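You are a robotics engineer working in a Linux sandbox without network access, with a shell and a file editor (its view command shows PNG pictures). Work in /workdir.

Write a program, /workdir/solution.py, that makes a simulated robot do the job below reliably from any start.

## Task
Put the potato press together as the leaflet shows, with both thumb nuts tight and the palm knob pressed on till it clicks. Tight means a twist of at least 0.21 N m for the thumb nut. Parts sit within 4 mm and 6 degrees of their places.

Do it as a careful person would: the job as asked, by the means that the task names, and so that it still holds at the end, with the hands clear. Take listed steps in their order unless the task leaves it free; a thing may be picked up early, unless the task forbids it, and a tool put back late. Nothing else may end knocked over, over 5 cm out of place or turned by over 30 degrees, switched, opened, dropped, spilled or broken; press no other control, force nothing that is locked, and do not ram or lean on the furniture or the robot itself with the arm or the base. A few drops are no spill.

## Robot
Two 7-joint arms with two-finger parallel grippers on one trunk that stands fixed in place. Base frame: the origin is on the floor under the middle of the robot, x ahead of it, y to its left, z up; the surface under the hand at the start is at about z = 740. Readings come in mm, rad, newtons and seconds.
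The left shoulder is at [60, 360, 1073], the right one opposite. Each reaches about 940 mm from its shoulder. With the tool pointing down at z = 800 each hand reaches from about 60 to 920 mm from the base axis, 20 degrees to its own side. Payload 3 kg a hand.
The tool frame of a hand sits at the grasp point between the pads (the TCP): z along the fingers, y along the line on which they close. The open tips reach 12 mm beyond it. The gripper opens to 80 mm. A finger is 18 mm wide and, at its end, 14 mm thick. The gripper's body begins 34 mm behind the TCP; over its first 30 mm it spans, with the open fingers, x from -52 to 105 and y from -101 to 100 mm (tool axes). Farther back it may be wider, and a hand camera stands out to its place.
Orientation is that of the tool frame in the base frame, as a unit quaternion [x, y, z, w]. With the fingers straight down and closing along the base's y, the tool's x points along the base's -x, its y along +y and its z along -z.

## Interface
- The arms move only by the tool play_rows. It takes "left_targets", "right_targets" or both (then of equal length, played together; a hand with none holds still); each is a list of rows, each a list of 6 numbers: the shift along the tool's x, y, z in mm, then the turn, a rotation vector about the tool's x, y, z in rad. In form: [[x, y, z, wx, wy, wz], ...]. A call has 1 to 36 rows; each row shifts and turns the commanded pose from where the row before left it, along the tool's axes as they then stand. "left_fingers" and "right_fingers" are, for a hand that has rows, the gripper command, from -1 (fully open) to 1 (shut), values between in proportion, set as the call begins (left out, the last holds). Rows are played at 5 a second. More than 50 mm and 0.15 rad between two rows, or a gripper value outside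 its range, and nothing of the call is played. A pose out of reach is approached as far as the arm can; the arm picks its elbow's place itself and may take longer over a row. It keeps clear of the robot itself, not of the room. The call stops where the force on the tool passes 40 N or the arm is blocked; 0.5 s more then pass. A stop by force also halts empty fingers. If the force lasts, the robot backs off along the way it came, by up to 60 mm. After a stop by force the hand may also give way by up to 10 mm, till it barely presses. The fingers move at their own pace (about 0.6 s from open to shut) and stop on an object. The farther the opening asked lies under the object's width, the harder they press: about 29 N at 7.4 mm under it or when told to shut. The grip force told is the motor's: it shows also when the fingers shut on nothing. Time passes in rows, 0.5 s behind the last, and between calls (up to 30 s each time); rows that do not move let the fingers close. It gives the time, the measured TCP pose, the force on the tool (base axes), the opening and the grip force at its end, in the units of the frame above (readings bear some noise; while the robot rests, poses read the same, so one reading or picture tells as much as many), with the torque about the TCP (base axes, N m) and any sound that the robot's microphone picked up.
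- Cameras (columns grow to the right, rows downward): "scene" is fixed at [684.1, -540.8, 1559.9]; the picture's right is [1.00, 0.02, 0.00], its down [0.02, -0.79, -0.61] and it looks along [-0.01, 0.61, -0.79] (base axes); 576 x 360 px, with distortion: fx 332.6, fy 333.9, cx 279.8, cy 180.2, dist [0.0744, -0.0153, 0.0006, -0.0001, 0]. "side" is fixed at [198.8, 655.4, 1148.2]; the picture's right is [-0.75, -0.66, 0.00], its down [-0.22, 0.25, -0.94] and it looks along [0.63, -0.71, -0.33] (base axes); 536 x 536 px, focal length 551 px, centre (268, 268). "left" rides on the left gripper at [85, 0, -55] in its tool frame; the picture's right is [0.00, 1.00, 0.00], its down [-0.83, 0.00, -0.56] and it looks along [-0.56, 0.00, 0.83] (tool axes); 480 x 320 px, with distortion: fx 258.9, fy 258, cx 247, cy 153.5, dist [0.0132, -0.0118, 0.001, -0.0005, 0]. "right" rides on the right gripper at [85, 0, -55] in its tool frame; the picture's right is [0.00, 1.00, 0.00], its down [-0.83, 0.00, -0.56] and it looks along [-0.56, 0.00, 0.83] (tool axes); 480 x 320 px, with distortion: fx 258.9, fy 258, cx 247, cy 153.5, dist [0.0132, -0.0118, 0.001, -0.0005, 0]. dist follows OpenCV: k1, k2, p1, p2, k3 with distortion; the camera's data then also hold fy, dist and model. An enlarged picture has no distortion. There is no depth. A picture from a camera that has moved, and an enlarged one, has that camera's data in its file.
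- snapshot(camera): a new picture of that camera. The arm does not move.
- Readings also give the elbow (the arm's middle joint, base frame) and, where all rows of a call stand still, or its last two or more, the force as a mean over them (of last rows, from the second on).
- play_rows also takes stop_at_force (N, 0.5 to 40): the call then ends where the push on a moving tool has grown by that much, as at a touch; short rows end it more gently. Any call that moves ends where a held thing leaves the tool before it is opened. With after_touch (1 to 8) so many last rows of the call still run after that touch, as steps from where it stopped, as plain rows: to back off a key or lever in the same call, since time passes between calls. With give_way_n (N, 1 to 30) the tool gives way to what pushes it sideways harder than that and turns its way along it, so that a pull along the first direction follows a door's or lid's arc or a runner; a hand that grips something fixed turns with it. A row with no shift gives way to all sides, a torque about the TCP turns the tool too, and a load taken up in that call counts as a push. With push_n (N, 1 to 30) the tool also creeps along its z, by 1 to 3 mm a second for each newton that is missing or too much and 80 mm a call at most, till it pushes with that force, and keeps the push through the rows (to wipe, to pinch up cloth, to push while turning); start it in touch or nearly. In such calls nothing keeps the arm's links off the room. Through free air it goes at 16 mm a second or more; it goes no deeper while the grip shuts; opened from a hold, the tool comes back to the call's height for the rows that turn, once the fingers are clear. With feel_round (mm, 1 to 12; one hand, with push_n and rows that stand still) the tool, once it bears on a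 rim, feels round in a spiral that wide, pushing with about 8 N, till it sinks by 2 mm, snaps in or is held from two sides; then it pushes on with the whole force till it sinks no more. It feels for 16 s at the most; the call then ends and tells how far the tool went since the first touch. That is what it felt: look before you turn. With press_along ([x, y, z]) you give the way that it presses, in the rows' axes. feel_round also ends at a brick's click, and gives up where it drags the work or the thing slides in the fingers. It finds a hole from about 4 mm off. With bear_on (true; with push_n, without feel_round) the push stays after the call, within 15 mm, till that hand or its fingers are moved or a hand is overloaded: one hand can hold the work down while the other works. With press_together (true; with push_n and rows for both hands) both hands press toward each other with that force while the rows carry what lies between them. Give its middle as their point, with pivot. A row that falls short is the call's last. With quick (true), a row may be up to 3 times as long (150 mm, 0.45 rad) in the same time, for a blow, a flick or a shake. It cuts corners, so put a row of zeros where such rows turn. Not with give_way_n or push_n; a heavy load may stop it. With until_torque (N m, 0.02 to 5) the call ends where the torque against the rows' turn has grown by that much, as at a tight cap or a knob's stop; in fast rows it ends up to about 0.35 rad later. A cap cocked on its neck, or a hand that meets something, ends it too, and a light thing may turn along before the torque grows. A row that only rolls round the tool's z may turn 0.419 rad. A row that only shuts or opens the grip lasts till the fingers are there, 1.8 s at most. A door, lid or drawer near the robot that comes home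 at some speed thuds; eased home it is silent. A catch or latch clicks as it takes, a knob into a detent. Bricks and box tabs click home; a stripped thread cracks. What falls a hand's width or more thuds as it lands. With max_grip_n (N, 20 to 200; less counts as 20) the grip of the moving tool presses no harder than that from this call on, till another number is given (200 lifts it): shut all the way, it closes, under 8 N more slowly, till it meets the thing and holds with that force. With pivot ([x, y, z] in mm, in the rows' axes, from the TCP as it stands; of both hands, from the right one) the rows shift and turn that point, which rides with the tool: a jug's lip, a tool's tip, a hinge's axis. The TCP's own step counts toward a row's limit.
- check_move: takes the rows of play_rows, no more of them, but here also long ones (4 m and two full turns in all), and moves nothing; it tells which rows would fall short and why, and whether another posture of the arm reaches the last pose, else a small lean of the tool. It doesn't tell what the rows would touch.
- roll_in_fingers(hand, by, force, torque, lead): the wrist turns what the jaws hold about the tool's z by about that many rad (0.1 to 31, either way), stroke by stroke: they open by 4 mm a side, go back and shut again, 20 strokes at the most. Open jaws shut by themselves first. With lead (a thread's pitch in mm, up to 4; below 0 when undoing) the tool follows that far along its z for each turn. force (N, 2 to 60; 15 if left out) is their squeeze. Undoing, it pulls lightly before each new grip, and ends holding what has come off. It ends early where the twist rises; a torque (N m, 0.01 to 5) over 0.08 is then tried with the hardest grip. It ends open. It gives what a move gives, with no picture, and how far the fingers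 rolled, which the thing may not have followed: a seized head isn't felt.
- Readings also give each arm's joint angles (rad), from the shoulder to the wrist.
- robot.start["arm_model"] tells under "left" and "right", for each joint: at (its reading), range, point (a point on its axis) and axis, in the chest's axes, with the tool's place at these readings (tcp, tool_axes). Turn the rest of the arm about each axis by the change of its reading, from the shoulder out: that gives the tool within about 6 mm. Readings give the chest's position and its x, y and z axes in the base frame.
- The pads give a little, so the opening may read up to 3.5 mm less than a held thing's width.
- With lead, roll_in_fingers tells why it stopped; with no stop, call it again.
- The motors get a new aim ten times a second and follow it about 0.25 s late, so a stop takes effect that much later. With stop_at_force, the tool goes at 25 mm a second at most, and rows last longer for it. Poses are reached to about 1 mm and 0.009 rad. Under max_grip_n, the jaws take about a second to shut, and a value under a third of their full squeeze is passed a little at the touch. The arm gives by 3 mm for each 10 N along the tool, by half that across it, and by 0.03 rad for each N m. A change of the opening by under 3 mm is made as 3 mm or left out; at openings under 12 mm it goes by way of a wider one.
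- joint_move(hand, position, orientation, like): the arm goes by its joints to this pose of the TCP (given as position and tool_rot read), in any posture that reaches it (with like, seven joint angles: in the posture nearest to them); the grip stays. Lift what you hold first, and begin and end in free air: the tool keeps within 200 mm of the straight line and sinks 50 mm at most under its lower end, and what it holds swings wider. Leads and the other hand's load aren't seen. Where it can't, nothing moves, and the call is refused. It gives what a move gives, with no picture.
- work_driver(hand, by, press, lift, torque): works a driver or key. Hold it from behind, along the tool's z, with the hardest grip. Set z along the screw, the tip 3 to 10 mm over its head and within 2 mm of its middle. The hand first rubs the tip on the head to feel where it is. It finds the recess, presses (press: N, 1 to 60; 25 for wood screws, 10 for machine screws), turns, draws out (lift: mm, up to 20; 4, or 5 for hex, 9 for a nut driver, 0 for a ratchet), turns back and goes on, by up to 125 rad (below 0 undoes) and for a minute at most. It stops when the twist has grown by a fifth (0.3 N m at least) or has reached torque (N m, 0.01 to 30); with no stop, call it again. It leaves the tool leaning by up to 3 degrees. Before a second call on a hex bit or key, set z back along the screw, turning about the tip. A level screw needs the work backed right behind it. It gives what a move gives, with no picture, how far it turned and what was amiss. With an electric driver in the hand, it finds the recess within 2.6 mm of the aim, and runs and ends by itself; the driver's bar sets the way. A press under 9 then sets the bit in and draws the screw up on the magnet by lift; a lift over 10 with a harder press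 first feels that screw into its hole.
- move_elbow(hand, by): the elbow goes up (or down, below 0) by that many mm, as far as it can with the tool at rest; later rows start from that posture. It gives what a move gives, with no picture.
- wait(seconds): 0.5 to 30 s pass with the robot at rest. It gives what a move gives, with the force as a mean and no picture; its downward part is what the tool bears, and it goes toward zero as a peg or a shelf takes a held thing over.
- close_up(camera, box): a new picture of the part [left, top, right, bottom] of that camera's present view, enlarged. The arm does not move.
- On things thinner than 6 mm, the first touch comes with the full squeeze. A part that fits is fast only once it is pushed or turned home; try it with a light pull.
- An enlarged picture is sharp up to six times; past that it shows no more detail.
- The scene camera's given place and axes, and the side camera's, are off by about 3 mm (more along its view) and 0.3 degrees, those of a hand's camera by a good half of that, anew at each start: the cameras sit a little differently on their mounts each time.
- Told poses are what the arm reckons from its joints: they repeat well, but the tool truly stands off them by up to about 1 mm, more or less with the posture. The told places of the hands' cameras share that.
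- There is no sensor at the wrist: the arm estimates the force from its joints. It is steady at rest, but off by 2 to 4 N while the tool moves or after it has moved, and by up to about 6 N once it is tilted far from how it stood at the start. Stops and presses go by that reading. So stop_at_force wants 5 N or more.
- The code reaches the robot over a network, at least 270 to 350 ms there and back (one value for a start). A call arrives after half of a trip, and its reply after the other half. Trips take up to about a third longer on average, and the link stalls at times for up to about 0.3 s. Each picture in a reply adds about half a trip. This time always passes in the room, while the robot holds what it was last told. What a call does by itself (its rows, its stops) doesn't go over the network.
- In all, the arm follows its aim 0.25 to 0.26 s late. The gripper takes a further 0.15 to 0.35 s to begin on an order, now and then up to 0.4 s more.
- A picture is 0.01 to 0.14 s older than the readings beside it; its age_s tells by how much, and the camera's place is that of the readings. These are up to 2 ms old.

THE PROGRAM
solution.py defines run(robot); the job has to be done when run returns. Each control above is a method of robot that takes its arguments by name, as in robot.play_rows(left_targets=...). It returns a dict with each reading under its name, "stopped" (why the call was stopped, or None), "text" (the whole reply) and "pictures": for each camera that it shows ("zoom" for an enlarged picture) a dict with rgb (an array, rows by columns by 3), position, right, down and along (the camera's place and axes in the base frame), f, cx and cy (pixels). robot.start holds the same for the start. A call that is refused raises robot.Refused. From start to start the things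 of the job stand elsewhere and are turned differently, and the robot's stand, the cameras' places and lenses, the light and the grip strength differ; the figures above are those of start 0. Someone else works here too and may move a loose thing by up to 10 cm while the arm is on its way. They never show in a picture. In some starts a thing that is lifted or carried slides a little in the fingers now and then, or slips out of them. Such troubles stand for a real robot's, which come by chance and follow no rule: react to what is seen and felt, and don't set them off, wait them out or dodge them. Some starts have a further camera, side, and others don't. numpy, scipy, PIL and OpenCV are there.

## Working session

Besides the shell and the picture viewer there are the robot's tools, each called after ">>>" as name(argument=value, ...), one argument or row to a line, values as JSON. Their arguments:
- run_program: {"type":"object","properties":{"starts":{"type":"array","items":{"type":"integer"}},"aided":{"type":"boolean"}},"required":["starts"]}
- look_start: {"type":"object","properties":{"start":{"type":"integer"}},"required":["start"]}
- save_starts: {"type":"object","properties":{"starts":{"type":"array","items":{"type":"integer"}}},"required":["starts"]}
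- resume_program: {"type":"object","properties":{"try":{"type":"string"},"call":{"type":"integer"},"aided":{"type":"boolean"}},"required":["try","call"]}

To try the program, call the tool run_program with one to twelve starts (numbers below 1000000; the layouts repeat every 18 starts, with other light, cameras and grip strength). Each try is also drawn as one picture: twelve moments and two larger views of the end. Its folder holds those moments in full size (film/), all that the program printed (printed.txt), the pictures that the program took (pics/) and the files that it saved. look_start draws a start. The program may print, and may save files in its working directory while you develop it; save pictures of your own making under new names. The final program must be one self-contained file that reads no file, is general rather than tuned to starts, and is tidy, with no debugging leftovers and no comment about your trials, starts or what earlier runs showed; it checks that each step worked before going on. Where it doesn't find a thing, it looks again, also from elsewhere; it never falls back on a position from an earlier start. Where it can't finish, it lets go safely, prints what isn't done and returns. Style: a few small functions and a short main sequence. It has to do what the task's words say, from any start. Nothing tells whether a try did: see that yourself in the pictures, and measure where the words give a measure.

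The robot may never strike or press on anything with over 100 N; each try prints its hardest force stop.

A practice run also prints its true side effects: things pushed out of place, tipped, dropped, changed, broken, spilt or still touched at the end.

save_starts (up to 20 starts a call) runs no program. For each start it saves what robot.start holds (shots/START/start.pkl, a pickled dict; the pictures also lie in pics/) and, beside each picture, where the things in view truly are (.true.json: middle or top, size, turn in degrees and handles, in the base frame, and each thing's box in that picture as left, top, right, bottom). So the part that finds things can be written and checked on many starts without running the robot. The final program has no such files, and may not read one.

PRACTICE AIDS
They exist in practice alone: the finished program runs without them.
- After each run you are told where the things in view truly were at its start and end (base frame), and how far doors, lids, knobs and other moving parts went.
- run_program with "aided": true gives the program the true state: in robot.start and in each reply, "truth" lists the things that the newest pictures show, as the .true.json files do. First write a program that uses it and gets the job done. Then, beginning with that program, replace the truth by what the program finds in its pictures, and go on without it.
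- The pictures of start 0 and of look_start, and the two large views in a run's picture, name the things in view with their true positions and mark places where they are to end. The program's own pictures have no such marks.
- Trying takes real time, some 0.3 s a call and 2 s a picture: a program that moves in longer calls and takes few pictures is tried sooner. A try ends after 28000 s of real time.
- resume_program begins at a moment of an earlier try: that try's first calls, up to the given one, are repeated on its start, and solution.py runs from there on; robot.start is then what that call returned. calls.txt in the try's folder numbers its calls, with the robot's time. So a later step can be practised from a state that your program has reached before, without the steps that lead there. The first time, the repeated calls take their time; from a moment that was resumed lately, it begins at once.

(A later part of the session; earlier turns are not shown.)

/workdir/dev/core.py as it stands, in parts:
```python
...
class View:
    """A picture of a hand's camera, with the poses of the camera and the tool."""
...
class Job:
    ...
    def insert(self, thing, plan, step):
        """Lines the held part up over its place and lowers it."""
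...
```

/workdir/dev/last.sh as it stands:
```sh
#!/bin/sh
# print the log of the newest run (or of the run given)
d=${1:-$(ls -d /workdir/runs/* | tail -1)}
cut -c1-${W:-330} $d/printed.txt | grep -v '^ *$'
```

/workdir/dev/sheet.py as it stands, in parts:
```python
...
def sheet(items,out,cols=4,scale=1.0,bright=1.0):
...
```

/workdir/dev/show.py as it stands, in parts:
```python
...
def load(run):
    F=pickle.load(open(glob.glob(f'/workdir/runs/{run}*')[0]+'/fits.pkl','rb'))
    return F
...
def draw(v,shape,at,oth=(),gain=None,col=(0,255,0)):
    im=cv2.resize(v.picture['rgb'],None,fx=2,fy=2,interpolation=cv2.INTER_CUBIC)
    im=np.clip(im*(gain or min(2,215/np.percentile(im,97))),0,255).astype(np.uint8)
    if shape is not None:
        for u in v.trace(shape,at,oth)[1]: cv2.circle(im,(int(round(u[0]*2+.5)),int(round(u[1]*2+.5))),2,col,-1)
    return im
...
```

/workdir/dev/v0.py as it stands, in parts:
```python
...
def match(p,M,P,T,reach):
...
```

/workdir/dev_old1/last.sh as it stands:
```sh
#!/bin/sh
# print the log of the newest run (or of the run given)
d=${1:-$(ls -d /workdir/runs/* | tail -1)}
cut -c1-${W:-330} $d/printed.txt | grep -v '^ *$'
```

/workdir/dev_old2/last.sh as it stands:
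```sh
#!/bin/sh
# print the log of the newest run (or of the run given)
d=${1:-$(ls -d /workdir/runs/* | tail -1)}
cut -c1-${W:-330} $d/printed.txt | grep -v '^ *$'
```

```bash
cd /workdir && ls runs && W=220 dev/last.sh runs/015_start46 | head -150
```

```text
002_start0
003_start0
004_start0
005_start0
006_start0
007_start2
008_start2
009_start2
010_start18
010_start19
010_start20
010_start21
010_start22
010_start23
011_start24
011_start25
011_start26
011_start27
011_start28
011_start29
011_start30
011_start31
011_start32
011_start33
011_start34
011_start35
012_start36
012_start37
012_start39
012_start40
013_start39
014_start36
014_start38
014_start39
014_start40
014_start41
014_start42
014_start43
014_start44
015_start45
015_start46
015_start47
015_start48
015_start49
015_start50
016_start49
017_start38
017_start43
017_start46
017_start47
spacer sleeve -70 time 0 call 0
lens right [-0.3  -0.56  3.  ] [ 2.4 -0.6  2.1] [761.17  -7.15 740.  ] 84.79 [0.69]
lens left [0.72 0.72 1.37] [ 1.1  2.2 -1.1] [760.1   -7.42 740.  ] 84.84 [0.67]
survey leaflet [839. -16.] 0.96 bar [ 573. -203.] 0.92 sleeve [660. -63.] 0.85 nut [ 572. -295.] 0.83 cradle [582.   8.] 0.82 sleeve [834. 308.] 0.79 knob [ 734. -272.] 0.78 cup [684. 145.] 0.75 tube [742. 337.] 0.66 nut
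   pick right [660.3 -62.5 782. ] 5.0 tilt -0.0 cost 6.2
   seen [ 0.7   0.38 -0.  ] 0.86 [ 0.3  0.7  0.2  1.7 -0.2  0.7  0.5]
   grip 20.8 44.1 [-0.21  0.61  0.07] 0.8 bias [-0.4 -0.   0.9] [ 0.  -1.6 -0. ]
   held [ 0.21  0.05 -0.17] [-0.   0.1  0. ] 0.89 20.8 #5 true [-1.0, -1.0] z 1 tilt 0
   base [760.9   -7.27 739.82] 84.81 0.07 0.67
   down [-69.2   0.1  98.3] [0.2, 1.9, 1.6] {'time': 143.2}
   let go {'time': 145.3}
   check [ 0.5 -1.9 -2.6] 0.5 0.82 #7 true [-1.0, -0.0] z 0 tilt 0
   check [ 0.5 -1.6 -2.5] 0.3 0.84 #8 true [-1.0, -0.0] z 0 tilt 0
spacer sleeve 70 time 154.7 call 57
   pick left [833.9 308.5 782.8] -20.0 tilt -6.0 cost 7.4
   seen [-0.93 -0.85 -0.  ] 0.82 [ 0.1  1.   0.   1.2  0.   0.8 -0.3]
   grip 20.8 44.1 [-0.05 -0.12 -0.06] 0.73 bias [-0.6 -0.1  0.9] [-0.2 -1.5  0. ]
   held [ 0.13 -0.04 -0.14] [0.  0.8 0. ] 0.78 20.8 #12 true [-0.0, 1.0] z -1 tilt 0
   base [759.84  -7.43 739.87] 84.78 0.04 0.68
   down [69.8 -0.4 98.9] [1.3, 0.1, -0.2] {'time': 193.7}
   let go {'time': 195.7}
   check [-0.3 -2.1 -2.1] 0.6 0.9 #14 true [1.0, 1.0] z 0 tilt 0
mash cup 0 time 200.6 call 79
   pick left [683.7 144.6 774. ] -60.0 tilt -0.0 cost 9.1
   seen [-0.2 -0.4  0. ] 0.8 [ 0.2  0.7  0.1  1.8 -0.2  0.7 -0.6]
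   grip 59.5 44.2 [0.24 0.01 0.17] 0.74 bias [ 0.1 -0.1 -0.1] [-0.3 -0.1 -0. ]
   held [-0.05  0.11 -0.  ] [0.2 0.1 0. ] 0.66 59.5 #18 true [1.0, 0.0] z 0 tilt 0
   base [759.99  -7.39 740.38] 84.84 0.11 0.72
   down [-0.7 -0.2  9.4] [-0.4, -0.8, 0.8] {'stopped': 'stopped in row 2 (left hand): the force on the tool changed by as much', 'time': 229.3}
   let go {'time': 231.3}
   check [-0.4 -0.1  0.2] 0.2 0.92 #20 true [1.0, -1.0] z -0 tilt 0
hopper cradle 0 time 237.2 call 96
   pick right [581.9   8.4 753.5] 58.0 tilt -0.0 cost 6.8
   seen [-0.04  0.52 -0.  ] 0.73 [ 0.4  0.7  0.2  1.8 -0.2  0.6 -0.2]
   grip 73.3 43.9 [ 0.38  0.71 -0.08] 0.74 bias [0.  0.  0.1] [-0.   0.3 -0.6]
   held [ 0.1  -0.17 -0.07] [-0.   0.  -0.1] 0.68 73.3 #24 true [-1.0, -1.0] z 0 tilt 0
   base [761.09  -7.18 739.92] 84.84 0.05 0.64
   down [ 0.7  0.1 57.9] [-0.9, -0.4, 3.3] {'time': 273.3}
   let go {'time': 275.3}
   check [-0.4 -1.1 -1.4] 0.5 0.69 #26 true [-0.0, -1.0] z 0 tilt 0
ricing disc 0 time 280.4 call 117
   pick left [697.3 231.  769.5] -65.0 tilt -0.0 cost 14.5
   seen [-0.24 -1.35 -0.  ] 0.67 [ 0.2  0.7  0.   1.8 -0.   0.6 -0.9]
   grip 57.3 43.6 [-0.17 -0.13 -0.17] 0.72 bias [ 0.1 -0.  -0. ] [-0.1 -0.2  0. ]
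   held [-1.45  0.01  0.6 ] [ 0.  -0.3 -0. ] 0.8 57.3 #30 true [1.0, 1.0] z -1 tilt 0
   base [760.05  -7.46 740.01] 84.71 0.03 0.68
   down [-0.3 -0.1 72.7] [0.1, -0.6, 2.9] {'time': 312.5}
   let go {'time': 314.4}
   check [-1.1 -1.9 -0.6] 2.6 0.97 #32 true [1.0, 0.0] z -0 tilt 0
hopper tube 0 time 319.4 call 136
   pick left [741.7 336.9 794.8] -20.0 tilt -6.0 cost 6.6
   seen [ 0.21 -0.44  0.  ] 0.65 [ 0.1  0.7 -0.1  1.8  0.1  0.6 -0.4]
   grip 59.1 43.9 [-0.28 -0.27  0.12] 0.71 bias [ 0.  0. -0.] [0. 0. 0.]
   held [ 0.09 -0.03  0.13] [-0.  -0.2  0. ] 0.64 59.1 #36 true [1.0, -0.0] z -1 tilt 0
   base [759.86  -6.93 740.05] 84.89 0.11 0.62
   down [-0.1 -0.1 63.6] [-1.4, -0.1, 1.8] {'time': 345.7}
   let go {'time': 348.2}
   check [0.  0.  0.4] 0.5 0.76 #38 true [0.0, 0.0] z -0 tilt 0
press plunger 0 time 353.9 call 153
   pick right [581.1 166.4 835.6] 65.0 tilt -12.0 cost 4.5
   seen [ 0.98  0.84 -0.  ] 0.6 [ 0.5  0.8  0.3  1.6 -0.2  0.7 -0.3]
   grip 11.8 44.6 [ 0.68  0.93 -0.03] 0.53 bias [ 1.1 -0.4 -3.3] [-0.4  1.5 -0. ]
   held [-0.08 -0.45  0.08] [-0.3 -0.  -0. ] 0.69 11.8 #42 true [-2.0, -1.0] z -0 tilt 0
   base [761.22  -6.91 739.99] 84.91 0.03 0.52
   down [ 1.1 -1.1 63.3] [1.2, 0.1, 1.4] {'stopped': 'stopped in row 3 (right hand): the force on the tool changed by as muc', 'time': 391.2}
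   let go {'time': 393.2}
   check [ 0.1 -2.6 -1.1] 0.8 0.42 #44 true [-2.0, -2.0] z 0 tilt 0
bridge bar 0 time 398.3 call 172
   pick right [ 572.5 -203.3  755.1] 5.0 tilt -12.0 cost 7.6
   seen [0.61 0.41 0.  ] 0.93 [ 0.3  0.5 -0.   2.4 -0.2  0.1  0.4]
   grip 27.8 43.6 [-0.67  0.56  0.2 ] 0.92 bias [ 0.1  0.  -0.1] [ 0.  -0.1 -0. ]
   held [-0.06  0.06 -0.03] [ 0.1 -0.1  0. ] 0.87 27.8 #48 true [-0.0, -0.0] z -0 tilt 0
   base [761.05  -6.95 739.98] 84.73 0.03 0.46
   down [  0.7   0.5 169.6] [-2.3, -1.7, -0.4] {'stopped': 'stopped in row 2 (right hand): the force on the tool changed by as muc', 'time': 427.0}
   down [  0.5   0.6 169.1] [-1.0, -0.9, 2.1] {'stopped': 'stopped in row 1 (right hand): the force on the tool changed by as muc', 'time': 428.6}
   held [ 0.01 -0.    0.01] [ 0.  -0.3 -0. ] 0.88 27.8 #50 true [-1.0, -0.0] z -1 tilt 0
   base [760.93  -7.16 739.94] 84.66 0.02 0.5
   down [-1.000e-01  5.000e-01  1.461e+02] [0.0, 0.1, 1.1] {'stopped': 'stopped in row 3 (right hand): the force on the tool changed by as muc', 'time': 441.4}
   let go {'time': 443.4}
   check [-0.4 -1.  -0.1] 0.1 0.82 #52 true [0.0, -1.0] z 0 tilt 0
thumb nut -70 time 449.8 call 202
   pick right [ 571.5 -295.1  755. ] 25.0 tilt -0.0 cost 4.1
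   seen [0.41 0.13 0.  ] 0.84 [ 0.1  0.5 -0.   2.3  0.   0.4 -0.3]
   grip 29.2 43.8 [-0.6   0.59  0.15] 0.85 bias [ 0.6  0.  -0.4] [ 0.3 -0.3 -0. ]
   held [ 0.23 -0.01 -0.13] [-0.  -0.1  0. ] 0.81 29.2 #56 true [-1.0, -0.0] z 0 tilt 0
   base [761.28  -6.94 739.95] 84.69 0.03 0.81
   down [-69.5   0.8 165.6] [-0.3, -1.5, 1.4] {'stopped': 'stopped in row 2 (right hand): the force on the tool changed by as muc', 'time': 478.0}
   roll [753.7, -77.0, 917.1] [-0.12, 0.11, 0.11] 45.6 {'time': 545.0, 'fingers rolled': 17.977, 'strokes': 7}
   roll [753.9, -77.6, 914.4] [0.04, -0.01, 0.31] 45.6 {'time': 610.0, 'fingers rolled': 15.708, 'strokes': 6}
   roll [754.4, -77.2, 914.2] [-0.05, 0.07, 0.29] 45.6 {'stopped': 'the twist at the wrist rose to the torque asked for', 'time': 648.2, 'fingers rolled': 4.555, 'strokes': 4}
   let go {'time': 650.2}
   check [-0.3  0.4  0.2] 0.2 0.8 #58 true [-1.0, -0.0] z 0 tilt 0
thumb nut 70 time 654.5 call 225
   relay [540.   0. 740.]
   pick right [ 908.2 -315.2  757.7] 30.0 tilt -24.0 cost 17.7
   seen [ 0.73  0.03 -0.  ] 0.81 [-0.1  1.3  0.2  0.9  0.1  0.6 -0.6]
   grip 28.5 43.7 [0.51 0.55 0.28] 0.74 bias [ 0.3  0.  -0.1] [0.1 0.  0. ]
   held [-1.05  0.11  0.16] [ 0.1  0.1 -0. ] 0.77 28.5 #62 true [-1.0, -0.0] z -0 tilt 0
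   pick left [540.   0. 755.] -55.0 tilt -0.0 cost 5.4
   seen [ 0.07 -0.96 -0.  ] 0.8 [ 0.4  0.6  0.2  2.  -0.2  0.5 -0.2]
   grip 29.1 43.8 [-0.08 -0.13  0.12] 0.86 bias [ 0.5  0.2 -0.3] [ 0.9 -0.4 -0. ]
   held [ 0.26 -0.02 -0.14] [-0.1 -0.1  0. ] 0.86 28.9 #66 true [0.0, 1.0] z -0 tilt 1
   base [760.25  -8.   739.86] 84.87 0.03 0.78
   down [ 70.4   0.4 165.3] [-1.6, -2.1, 0.9] {'stopped': 'stopped in row 2 (left hand): the force on the tool changed by as much', 'time': 714.6}
   roll [766.1, 62.2, 915.7] [-0.1, -0.15, 0.03] 45.8 {'time': 782.1, 'fingers rolled': 19.024, 'strokes': 7}
   roll [765.9, 62.1, 913.0] [-0.05, -0.01, 0.03] 44.9 {'time': 846.2, 'fingers rolled': 15.708, 'strokes': 6}
   roll [765.9, 63.2, 912.3] [0.02, 0.03, 0.0] 44.7 {'stopped': 'the twist at the wrist rose to the torque asked for', 'time': 893.6, 'fingers rolled': 4.939, 'strokes': 5}
   let go {'time': 895.7}
   check [ 0.4 -0.3 -0.5] 0.3 0.8 #68 true [-0.0, 1.0] z 0 tilt 0
buffer ring 0 time 902.2 call 260
   pick right [ 640.6 -138.8  755.1] 40.0 tilt -12.0 cost 5.6
   seen [0.74 0.93 0.  ] 0.83 [ 0.2  0.7  0.1  2.1  0.   0.2 -0.4]
   grip 23.6 5.0 [0.78 0.63 0.01] 0.36 bias [-5.5 -0.2  2.1] [-0.1  0.2 -0. ]
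   held [-0.32  0.06  0.17] [0.  0.1 0. ] 0.48 23.6 #72 true [-2.0, -1.0] z 1 tilt 0
   base [761.05  -7.18 739.59] 84.91 0.07 0.78
   down [ -0.4   0.2 165.5] [0.2, -1.0, 1.4] {'time': 942.8}
   let go {'time': 944.8}
   check [-0.4 -0.2  0.3] 0.3 0.83 #74 true [-1.0, -1.0] z 0 tilt 0
palm knob 0 time 949.7 call 282
   pick right [ 733.1 -272.6  758.6] 25.0 tilt -12.0 cost 5.2
   seen [-0.29 -0.03 -0.  ] 0.56 [ 0.1  0.8  0.1  1.8  0.1  0.4 -0.4]
   grip 40.9 44.2 [-0.57  0.56  0.05] 0.48 bias [ 0.1  0.  -0.1] [ 0.  -0.1 -0. ]
   held [ 0.05  0.08 -0.07] [ 0.1  0.1 -0. ] 0.46 40.9 #78 true [-1.0, -0.0] z 1 tilt 0
   base [761.05  -6.89 739.67] 84.84 0.05 0.78
   HEARD snap time 976.9 call 296
   down [  0.4  -1.  165.8] [-2.3, -1.1, 3.0] {'stopped': 'stopped in row 2 (right hand): the force on the tool changed by as muc', 'time': 976.9, 'heard': 'snap'}
   let go {'time': 978.7}
   check [-0.8 -0.3  2.4] 0.1 0.6 #80 true [-1.0, -1.0] z 2 tilt 0
The potato press is put together.
```

View /workdir/start0/pics/000_scene.png

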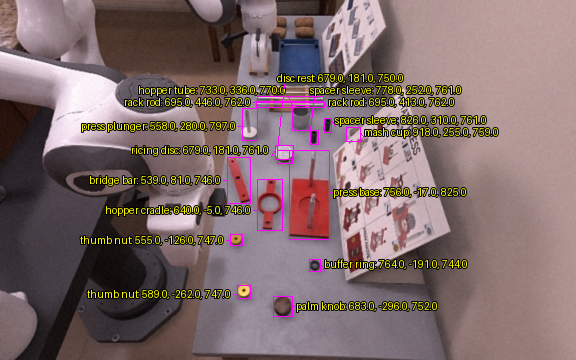

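```bash
cd /workdir && ls runs/015_start46 runs/016_start49; for r in runs/01[2-6]*; do echo $r $(grep -m1 '   grip' $r/printed.txt | cut -c1-20); grep '   roll' $r/printed.txt | cut -c1-210; done
```

```text
runs/015_start46:
calls.txt
film
film.png
fits.pkl
kept.pkl
pics
printed.txt
q.pkl
solution.py
states.pkl

runs/016_start49:
calls.txt
film
film.png
pics
printed.txt
solution.py
runs/012_start36 grip 21.0 27.1 [1
runs/012_start37 grip 21.0 29.2 [1
runs/012_start39 grip 21.0 30.4 [2
runs/012_start40 grip 20.7 40.2 [
runs/013_start39
runs/014_start36 grip 21.1 27.4 [-
runs/014_start38 grip 20.6 42.4 [-
runs/014_start39 grip 21.0 30.0 [0
runs/014_start40 grip 20.7 40.2 [0
runs/014_start41 grip 21.3 31.2 [-
runs/014_start42 grip 20.8 31.9 [
runs/014_start43 grip 21.0 31.5 [
runs/014_start44 grip 20.8 31.0 [
runs/015_start45 grip 20.9 36.2 [
runs/015_start46 grip 20.8 44.1 [-
   roll [753.7, -77.0, 917.1] [-0.12, 0.11, 0.11] 45.6 {'time': 545.0, 'fingers rolled': 17.977, 'strokes': 7}
   roll [753.9, -77.6, 914.4] [0.04, -0.01, 0.31] 45.6 {'time': 610.0, 'fingers rolled': 15.708, 'strokes': 6}
   roll [754.4, -77.2, 914.2] [-0.05, 0.07, 0.29] 45.6 {'stopped': 'the twist at the wrist rose to the torque asked for', 'time': 648.2, 'fingers rolled': 4.555, 'strokes': 4}
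   roll [766.1, 62.2, 915.7] [-0.1, -0.15, 0.03] 45.8 {'time': 782.1, 'fingers rolled': 19.024, 'strokes': 7}
   roll [765.9, 62.1, 913.0] [-0.05, -0.01, 0.03] 44.9 {'time': 846.2, 'fingers rolled': 15.708, 'strokes': 6}
   roll [765.9, 63.2, 912.3] [0.02, 0.03, 0.0] 44.7 {'stopped': 'the twist at the wrist rose to the torque asked for', 'time': 893.6, 'fingers rolled': 4.939, 'strokes': 5}
runs/015_start47 grip 20.5 41.6 [-
   roll [747.3, -39.9, 917.7] [0.03, -0.02, -0.22] 45.5 {'time': 550.4, 'fingers rolled': 17.977, 'strokes': 7}
   roll [747.2, -40.9, 913.9] [-0.04, 0.32, -0.28] 45.2 {'time': 617.4, 'fingers rolled': 15.708, 'strokes': 6}
   roll [747.1, -40.2, 913.1] [-0.02, -0.04, -0.21] 45.8 {'stopped': 'the twist at the wrist rose to the torque asked for', 'time': 666.2, 'fingers rolled': 4.904, 'strokes': 5}
   roll [752.5, 99.4, 919.9] [-0.11, -0.26, -0.22] 45.0 {'time': 887.0, 'fingers rolled': 17.488, 'strokes': 9}
   roll [753.9, 100.5, 919.9] [-0.17, -0.04, -0.18] 44.2 {'time': 961.3, 'fingers rolled': 9.303, 'strokes': 7}
   roll [752.0, 99.5, 923.2] [0.11, -0.32, -0.19] 15.8 {'stopped': 'the grip shut on nothing', 'time': 1016.1, 'fingers rolled': 1.466, 'strokes': 3}
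runs/015_start48 grip 20.8 32.8 [
   roll [765.1, -89.7, 917.5] [-0.1, 0.21, -0.03] 45.5 {'time': 534.4, 'fingers rolled': 17.977, 'strokes': 7}
   roll [764.8, -90.1, 914.5] [-0.07, -0.03, -0.01] 45.2 {'time': 599.4, 'fingers rolled': 15.708, 'strokes': 6}
   roll [765.1, -90.6, 913.7] [-0.02, 0.08, 0.14] 45.5 {'stopped': 'the twist at the wrist rose to the torque asked for', 'time': 639.3, 'fingers rolled': 5.585, 'strokes': 4}
   roll [764.9, 50.2, 917.3] [-0.09, 0.07, 0.23] 45.5 {'time': 775.5, 'fingers rolled': 18.85, 'strokes': 7}
   roll [763.5, 50.8, 915.5] [0.33, -0.01, 0.12] 45.2 {'time': 840.4, 'fingers rolled': 15.708, 'strokes': 6}
   roll [763.4, 49.6, 915.6] [-0.04, 0.18, 0.31] 45.5 {'stopped': 'the twist at the wrist rose to the torque asked for', 'time': 879.1, 'fingers rolled': 4.66, 'strokes': 4}
runs/015_start49 grip 20.7 37.9 [0
   roll [765.4, -84.5, 916.9] [-0.16, -0.09, 0.16] 44.9 {'time': 609.9, 'fingers rolled': 17.977, 'strokes': 7}
   roll [765.6, -84.1, 914.0] [-0.03, -0.24, 0.05] 44.5 {'time': 673.3, 'fingers rolled': 15.708, 'strokes': 6}
   roll [765.5, -84.2, 913.4] [-0.02, 0.05, 0.07] 44.5 {'time': 739.8, 'fingers rolled': 12.392, 'strokes': 7}
   roll [765.6, -85.4, 912.7] [-0.06, 0.11, 0.14] 45.6 {'time': 810.4, 'fingers rolled': 15.708, 'strokes': 6}
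   roll [765.3, -85.0, 912.6] [-0.08, -0.19, 0.17] 45.6 {'time': 870.6, 'fingers rolled': 12.566, 'strokes': 5}
   roll [764.9, -84.2, 911.8] [-0.05, -0.15, -0.02] 45.6 {'time': 942.5, 'fingers rolled': 15.882, 'strokes': 6}
runs/015_start50 grip 21.0 31.1 [
runs/016_start49
```

```bash
cd /workdir && W=260 dev/last.sh runs/016_start49 | head -40; python3 - <<'E'
import pickle
s=pickle.load(open('/workdir/shots/0/start.pkl','rb'))
import pprint; pprint.pprint(s['arm_model'],width=200)
E
```

```text
start [765.6, -84.0, 914.0] -92.3 F [-2.1, -0.8, 0.5] T 0.04 w 44.5 0.0 q7 1.895  
    [('base', [767.0, -14.0, 825.0], [-91.0], [740.0, 910.0]), (' nut', [766.0, -84.0, 906.0], [103.0], [899.0, 914.0])]
open [765.7, -83.8, 914.4] -34.9 F [-2.2, 0.3, 1.2] T -0.09 w 44.5 0.0 q7 0.96  
shut [765.5, -84.2, 914.4] -34.9 F [-2.3, -1.2, 1.0] T 0.0 w 28.6 37.9 q7 0.96  
 0 [765.5, -84.1, 914.3] -52.1 F [-6.1, -1.2, 2.1] T 0.07 w 28.6 38.5 q7 1.243  
 1 [765.6, -84.1, 914.2] -69.3 F [-3.8, -1.8, 2.4] T -0.08 w 28.6 37.9 q7 1.522  
 2 [765.6, -84.1, 914.2] -86.6 F [-2.4, 0.1, 3.0] T -0.01 w 28.6 38.2 q7 1.803  
 3 [765.7, -84.1, 914.1] -103.8 F [-1.6, 0.4, 3.3] T -0.03 w 28.6 38.1 q7 2.086  
 4 [765.6, -84.2, 914.1] -121.0 F [-3.3, -2.7, 3.3] T 0.16 w 28.6 37.9 q7 2.077  
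 5 [765.5, -84.3, 914.1] -123.1 F [-4.0, -1.0, 5.6] T 0.04 w 28.6 38.2 q7 2.073  
 6 [765.3, -84.3, 914.1] -123.2 F [-1.0, -2.5, 5.4] T 0.14 w 28.6 37.9 q7 2.07  
 7 [765.4, -84.3, 914.1] -123.3 F [-2.5, -2.6, 6.1] T 0.12 w 28.6 38.3 q7 2.072  
    [('base', [767.0, -14.0, 825.0], [-91.0], [740.0, 910.0]), (' nut', [765.0, -84.0, 906.0], [12.0], [898.0, 913.0])]
open [765.6, -83.6, 912.6] 14.4 F [1.2, 0.6, 0.3] T -0.02 w 45.6 0.1 q7 -0.326  
shut [765.7, -84.2, 912.5] 14.2 F [2.4, -1.3, -0.1] T -0.01 w 29.2 37.9 q7 -0.326  
 0 [765.7, -84.4, 912.5] -3.0 F [2.0, -1.2, -0.5] T 0.11 w 29.2 38.4 q7 -0.024  
 1 [765.7, -84.5, 912.4] -20.1 F [2.6, -1.7, 0.0] T 0.14 w 29.2 37.7 q7 0.272  
 2 [765.6, -84.6, 912.3] -37.4 F [0.6, -2.4, 1.0] T 0.15 w 29.2 38.1 q7 0.574  
 3 [765.6, -84.7, 912.3] -54.7 F [-2.4, -3.1, 2.6] T 0.07 w 29.2 38.1 q7 0.88  
 4 [765.4, -84.7, 912.2] -71.9 F [-3.3, -2.4, 1.6] T 0.02 w 29.2 37.9 q7 1.178  
 5 [765.4, -84.6, 912.0] -89.1 F [-3.0, -3.3, 2.7] T -0.09 w 29.2 38.3 q7 1.48  
 6 [765.3, -84.5, 912.0] -106.3 F [-2.5, -3.7, 3.1] T 0.28 w 29.2 37.6 q7 1.775  
 7 [765.2, -84.5, 911.9] -123.3 F [-4.1, -2.7, 4.0] T 0.12 w 29.2 38.3 q7 2.073  
    [('base', [767.0, -14.0, 825.0], [-91.0], [740.0, 910.0]), (' nut', [765.0, -84.0, 905.0], [-125.0], [898.0, 913.0])]
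open [765.8, -83.1, 910.5] 14.0 F [-1.0, 0.8, 1.8] T 0.17 w 46.2 0.1 q7 -0.321  
shut [765.9, -84.1, 910.5] 13.9 F [0.7, 0.0, 1.8] T 0.04 w 28.6 37.8 q7 -0.323  
 0 [765.6, -84.3, 910.4] -2.4 F [0.1, -1.1, 2.2] T 0.35 w 28.6 38.2 q7 -0.038  
 1 [765.3, -84.2, 910.4] -19.8 F [-2.2, -6.5, 3.3] T 0.2 w 29.2 37.7 q7 0.265  
 2 [765.4, -84.3, 910.3] -37.2 F [-3.3, -3.8, 3.2] T 0.27 w 28.9 38.3 q7 0.571  
 3 [765.2, -84.0, 910.3] -54.2 F [-5.5, -2.8, 3.4] T 0.3 w 29.2 38.2 q7 0.866  
 4 [764.9, -82.7, 910.2] -71.6 F [-3.5, -0.4, 4.4] T 0.11 w 28.9 38.1 q7 1.173  
 5 [765.3, -82.4, 910.1] -88.2 F [-4.0, 0.3, 4.6] T 0.39 w 28.6 38.4 q7 1.464  
 6 [765.7, -83.2, 910.2] -105.7 F [-0.7, -1.5, 5.5] T 0.29 w 28.9 37.9 q7 1.768  
 7 [765.9, -83.4, 910.3] -122.9 F [-0.1, -1.3, 6.2] T 0.24 w 29.2 38.3 q7 2.068  
    [('base', [767.0, -14.0, 825.0], [-91.0], [740.0, 910.0]), (' nut', [765.0, -84.0, 905.0], [-176.0], [898.0, 913.0])]
open [767.5, -83.3, 909.5] 13.9 F [7.7, 1.3, 1.8] T -0.33 w 46.2 0.0 q7 -0.318  
shut [767.4, -80.5, 908.0] 14.2 F [7.2, 7.7, -0.5] T 0.07 w 0.0 29.3 q7 -0.314  
 0 [768.0, -84.6, 909.7] -2.8 F [7.3, 0.7, 1.7] T 0.07 w 0.0 29.4 q7 -0.023  
 1 [768.8, -86.7, 908.7] -19.7 F [8.7, -3.1, 1.3] T 0.09 w 0.0 29.6 q7 0.265  
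 2 [768.8, -88.6, 909.0] -37.0 F [6.7, -6.2, 1.7] T 0.21 w 0.0 29.7 q7 0.569  
{'left': {'at': [0.0946, 0.10489, -0.01955, 2.15339, 0.00262, 0.88331, 0.07365],
          'axis': [[0.0, 0.0, -1.0], [0.0944, 0.9955, 0.0], [-0.1043, 0.0099, -0.9945], [0.0751, 0.9972, 0.002], [-0.7708, 0.0568, 0.6346], [0.0734, 0.9973, 0.0], [-0.0001, 0.0, 1.0]],
          'point': [[60.0, 360.0, 0.0], [60.0, 360.0, 0.0], [92.9, 356.9, 314.3], [174.8, 350.7, 305.6], [522.9, 324.9, 125.7], [522.9, 324.9, 125.7], [610.7, 318.4, 18.7]],
          'range': [[-2.86234, 2.86234], [-1.72788, 1.72788], [-2.86234, 2.86234], [0.10472, 3.03687], [-2.86234, 2.86234], [-0.57596, 3.12414], [-3.64774, 2.07694]],
          'slides': [False, False, False, False, False, False, False],
          'tcp': [610.7, 318.4, -81.3],
          'tool_axes': [[-1.0, -0.0001, -0.0001], [-0.0001, 1.0, 0.0], [0.0001, 0.0, -1.0]]},
 'right': {'at': [0.14277, -0.14277, 0.09721, 2.30645, 0.01676, 0.97704, 0.23003],
           'axis': [[0.0, 0.0, 1.0], [-0.1423, 0.9898, 0.0], [-0.1408, -0.0202, 0.9898], [-0.2367, 0.9715, -0.0138], [0.8072, 0.1887, -0.5593], [-0.2276, 0.9738, 0.0001], [0.0002, 0.0001, -1.0]],
           'point': [[60.0, -360.0, 0.0], [60.0, -360.0, 0.0], [15.5, -366.4, 312.8], [94.8, -346.9, 324.5], [449.4, -262.6, 178.1], [449.4, -262.6, 178.1], [535.1, -242.6, 71.1]],
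           'range': [[-2.86234, 2.86234], [-1.72788, 1.72788], [-2.86234, 2.86234], [0.10472, 3.03687], [-2.86234, 2.86234], [-0.57596, 3.12414], [-3.64774, 2.07694]],
           'slides': [False, False, False, False, False, False, False],
           'tcp': [535.1, -242.5, -28.9],
           'tool_axes': [[-1.0, 0.0004, -0.0002], [0.0004, 1.0, 0.0001], [0.0002, 0.0001, -1.0]]}}
```

```bash
cd /workdir && cat dev/sheet.py && python3 - <<'E'
import sys,pickle; sys.path.insert(0,'/workdir/dev')
from show import *
out=[]
for r in (46,47):
    K=pickle.load(open(f'runs/017_start{r}/kept.pkl','rb'))
    for tag,t,vs,truth in K:
        print(r,tag,len(vs),[(x['name'],x['centre'],x['tilt'],x.get('turn')) for x in truth or () if x['name']==tag])
        if tag not in('survey','tipped'):
            for i,v in enumerate(vs): out.append((f'{r} {tag} {i}',draw(View(*v),None,None)))
sheet(out,'/workdir/pics/a.png',4,1)
E
```

```text
import sys,pickle,cv2,numpy as np
def sheet(items,out,cols=4,scale=1.0,bright=1.0):
    ims=[]
    for tag,im in items:
        im=np.clip(im.astype(np.float32)*bright,0,255).astype(np.uint8)
        im=cv2.resize(im,(int(480*scale),int(320*scale)),interpolation=cv2.INTER_CUBIC).copy()
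        cv2.putText(im,tag,(3,14),0,0.45,(0,255,0),1); ims.append(im)
    while len(ims)%cols: ims.append(np.zeros_like(ims[0]))
    cv2.imwrite(out,np.vstack([np.hstack(ims[i:i+cols]) for i in range(0,len(ims),cols)])[...,::-1])
46 survey 14 []
46 tipped 8 []
46 mash cup 2 [('mash cup', [630.0, 164.0, 759.0], 180, None)]
46 hopper tube 2 [('hopper tube', [630.0, 95.0, 770.0], 180, None)]
46 thumb nut 2 [('thumb nut', [631.0, 54.0, 754.0], 90, None), ('thumb nut', [910.0, -315.0, 747.0], 0, None)]
46 palm knob 2 [('palm knob', [630.0, -53.0, 761.0], 90, None)]
47 survey 14 []
47 tipped 8 []
47 mash cup 2 [('mash cup', [706.0, 236.0, 770.0], 90, None)]
47 hopper cradle 2 [('hopper cradle', [579.0, 119.0, 777.0], 90, None)]
47 hopper tube 2 [('hopper tube', [625.0, 157.0, 770.0], 180, None)]
47 thumb nut 2 [('thumb nut', [685.0, -168.0, 747.0], 180, None), ('thumb nut', [493.0, -115.0, 747.0], 180, None)]
47 thumb nut 2 [('thumb nut', [685.0, -168.0, 747.0], 180, None), ('thumb nut', [493.0, -115.0, 747.0], 180, None)]
```

View /workdir/pics/a.png

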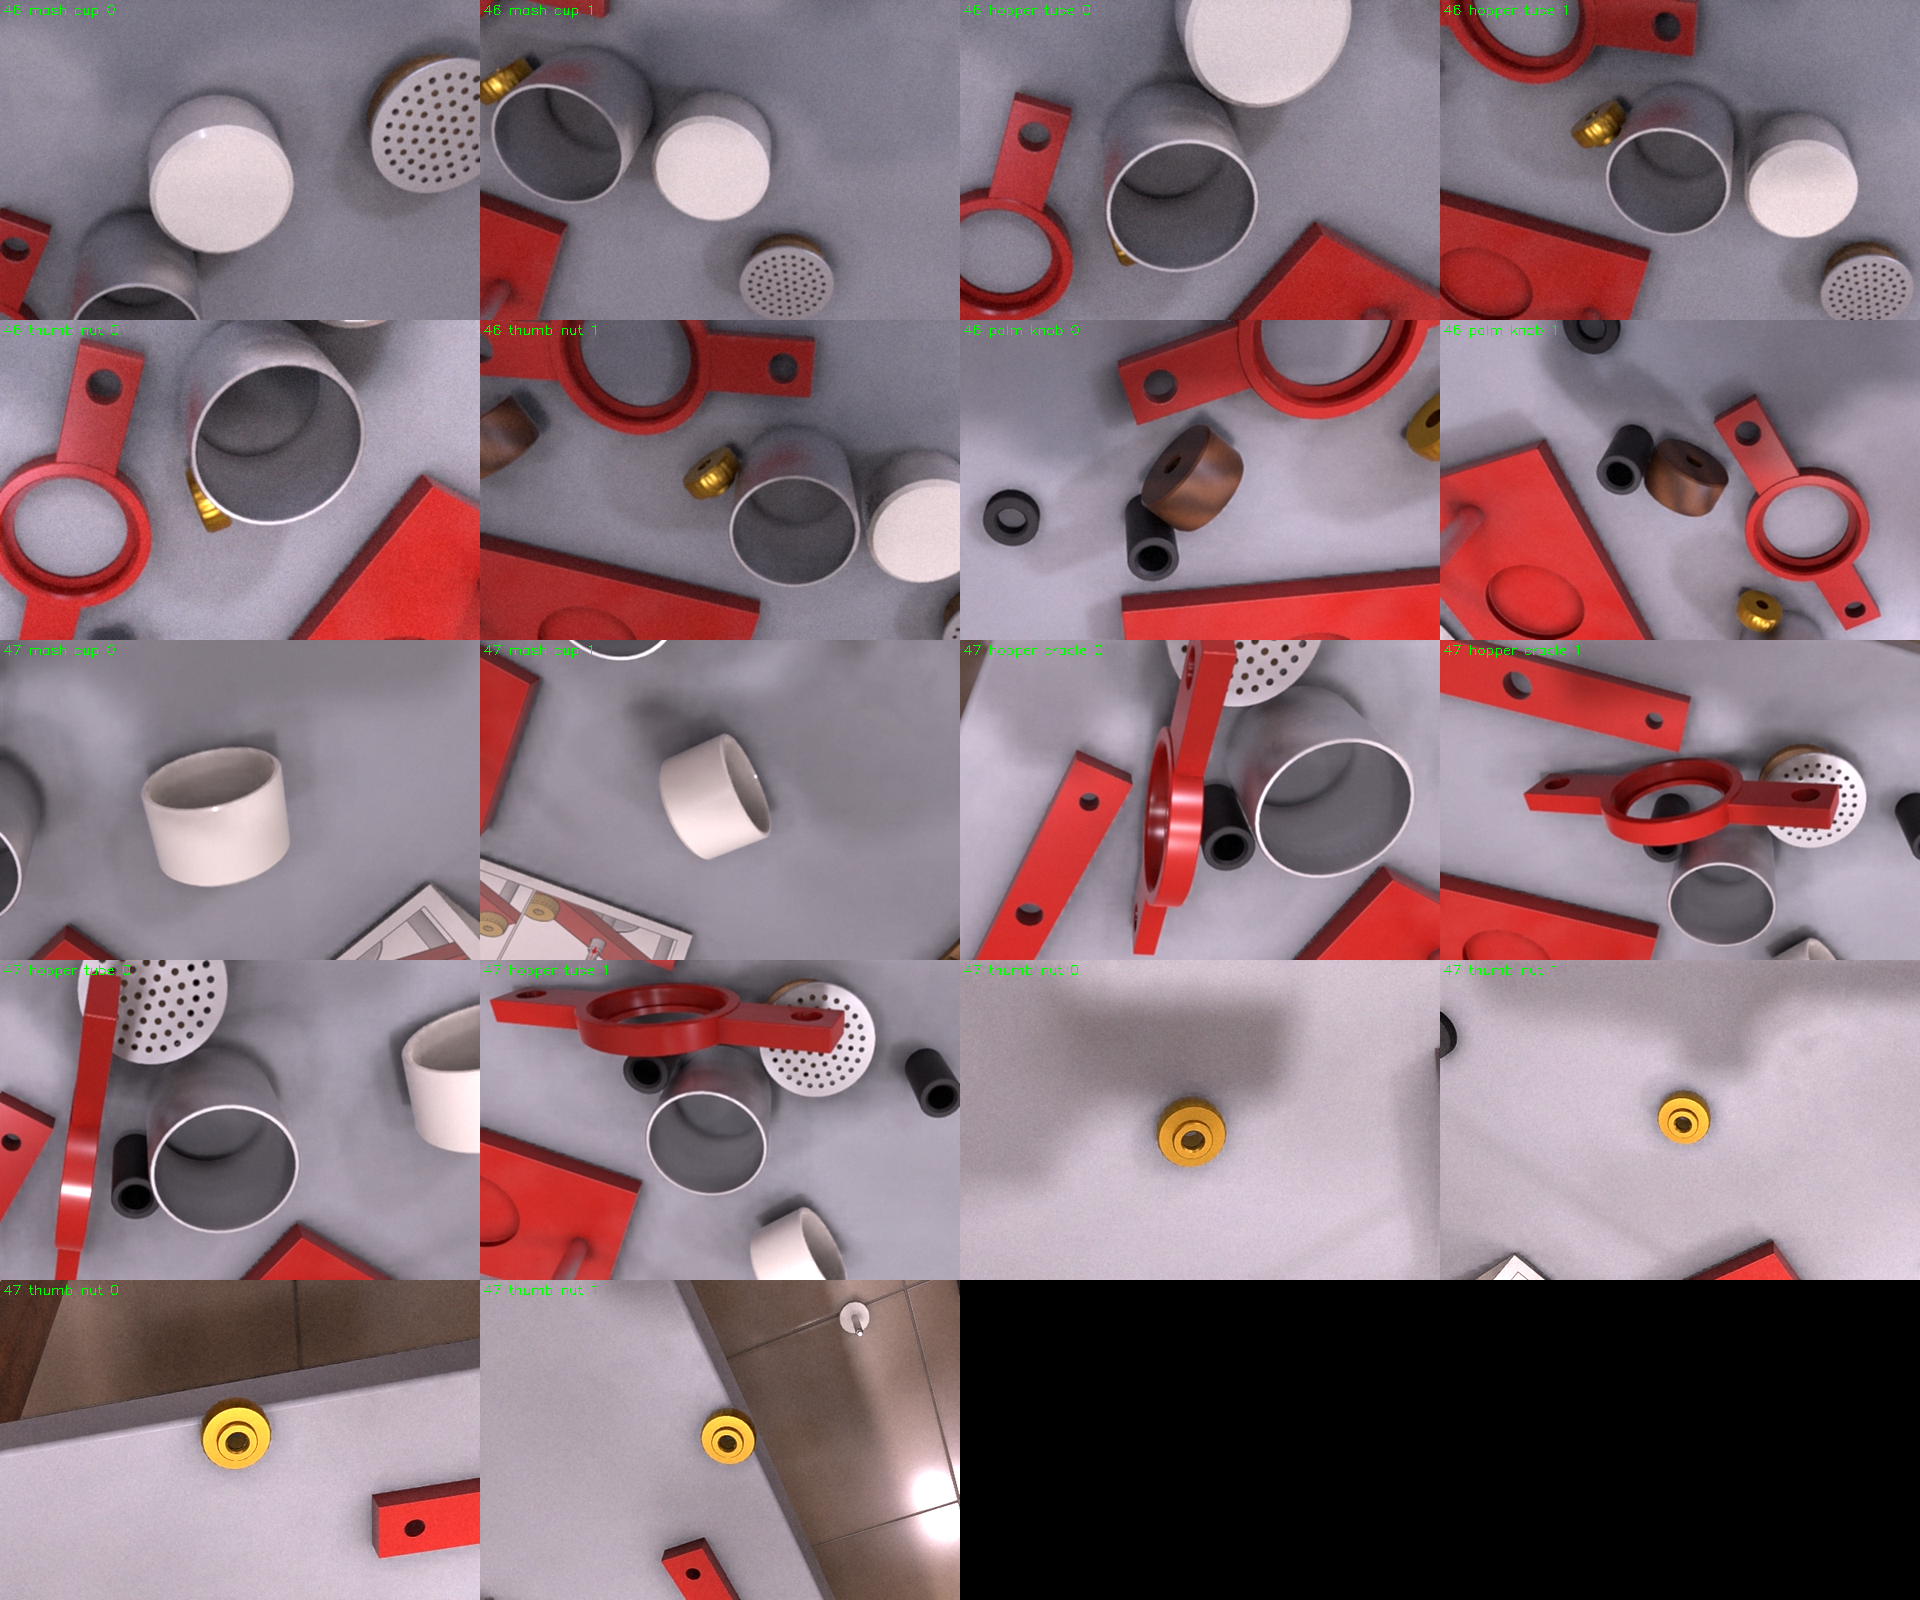

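```bash
cd /workdir && cp -r dev dev_old3 && python3 - <<'E'
import re,glob,collections
S=collections.defaultdict(list)
for f in sorted(glob.glob('runs/01[2457]*/printed.txt')):
    L=[l for l in open(f) if l.startswith('survey')]
    if L:
        for n,p,s in re.findall(r'(\w+) (\[[^\]]*\]) (\d\.\d+)',L[0]): S[n].append(float(s))
for n in S: print(n,sorted(S[n])[:8],max(S[n]))
for key in ('seen','grip','held','check','base'):
    S=collections.defaultdict(list)
    for f in sorted(glob.glob('runs/01[45]*/printed.txt')):
        name=None
        for l in open(f):
            m=re.match(r'(\w+ \w+) -?\d+ time',l)
            if m: name=m.group(1).split()[-1]
            if l.startswith('   '+key):
                t=re.sub(r'\[[^\]]*\]','|',l).split()
                v={'seen':2,'grip':4,'held':3,'check':3,'base':4}[key]
                S[name].append(float(t[v]))
    print(key,' '.join(f"{n}:{sorted(S[n])[:3]}" for n in S))
E
```

```text
leaflet [0.9, 0.92, 0.94, 0.95, 0.95, 0.95, 0.95, 0.95] 0.96
bar [0.91, 0.91, 0.92, 0.92, 0.92, 0.92, 0.92, 0.92] 0.93
nut [0.64, 0.64, 0.77, 0.8, 0.8, 0.81, 0.82, 0.82] 0.88
sleeve [0.62, 0.62, 0.63, 0.67, 0.75, 0.76, 0.77, 0.78] 0.9
cradle [0.81, 0.81, 0.81, 0.81, 0.81, 0.82, 0.82, 0.82] 0.84
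knob [0.78, 0.78, 0.78, 0.78, 0.79, 0.8, 0.8, 0.8] 0.84
tube [0.66, 0.66, 0.68, 0.68, 0.68, 0.69, 0.69, 0.7] 0.76
disc [0.83, 0.84, 0.85, 0.86, 0.86, 0.87, 0.87, 0.88] 0.96
ring [0.7, 0.71, 0.71, 0.71, 0.71, 0.72, 0.72, 0.72] 0.77
cup [0.63, 0.67, 0.67, 0.69, 0.69, 0.71, 0.73, 0.73] 0.8
plunger [0.49, 0.53, 0.55, 0.55, 0.56, 0.57, 0.58, 0.58] 0.68
rest [0.54] 0.54
seen sleeve:[0.02, 0.04, 0.06] cup:[0.09, 0.63, 0.74] cradle:[0.09, 0.73, 0.74] disc:[0.61, 0.63, 0.67] tube:[0.14, 0.6, 0.63] plunger:[0.49, 0.5, 0.55] bar:[0.93, 0.95, 0.95] nut:[0.25, 0.44, 0.8] ring:[0.83, 0.91] knob:[0.56, 0.57]
grip sleeve:[0.49, 0.64, 0.64] cup:[0.47, 0.72, 0.73] cradle:[0.71, 0.71, 0.72] disc:[0.51, 0.57, 0.61] tube:[0.55, 0.63, 0.65] plunger:[0.49, 0.5, 0.51] bar:[0.92, 0.93, 0.93] nut:[0.36, 0.74, 0.84] ring:[0.36, 0.5] knob:[0.47, 0.48]
held sleeve:[0.78, 0.78, 0.79] cup:[0.49, 0.61, 0.63] cradle:[0.66, 0.67, 0.68] disc:[0.63, 0.63, 0.7] tube:[0.64, 0.67, 0.68] plunger:[0.57, 0.62, 0.65] bar:[0.72, 0.77, 0.87] nut:[0.56, 0.6, 0.77] ring:[0.48, 0.5] knob:[0.46, 0.48]
check sleeve:[0.8, 0.8, 0.8] cup:[0.91, 0.92, 0.92] cradle:[0.66, 0.68, 0.69] disc:[0.97, 0.97, 0.98] tube:[0.73, 0.75, 0.76] plunger:[0.42, 0.42, 0.44] bar:[0.8, 0.82, 0.84] nut:[0.62, 0.62, 0.62] ring:[0.83, 0.85] knob:[0.6, 0.62]
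base sleeve:[0.44, 0.46, 0.56] cup:[0.7, 0.71, 0.72] cradle:[0.59, 0.6, 0.61] disc:[0.59, 0.59, 0.62] tube:[0.45, 0.62, 0.64] plunger:[0.5, 0.5, 0.51] bar:[0.33, 0.46, 0.46] nut:[0.64, 0.65, 0.66] ring:[0.78, 0.81] knob:[0.76, 0.78]
```

```bash
cd /workdir && python3 dev/show.py 015_start46 39 40 42 44 69 70 72 74 75 76 78 80
```

```text
(no output)
```

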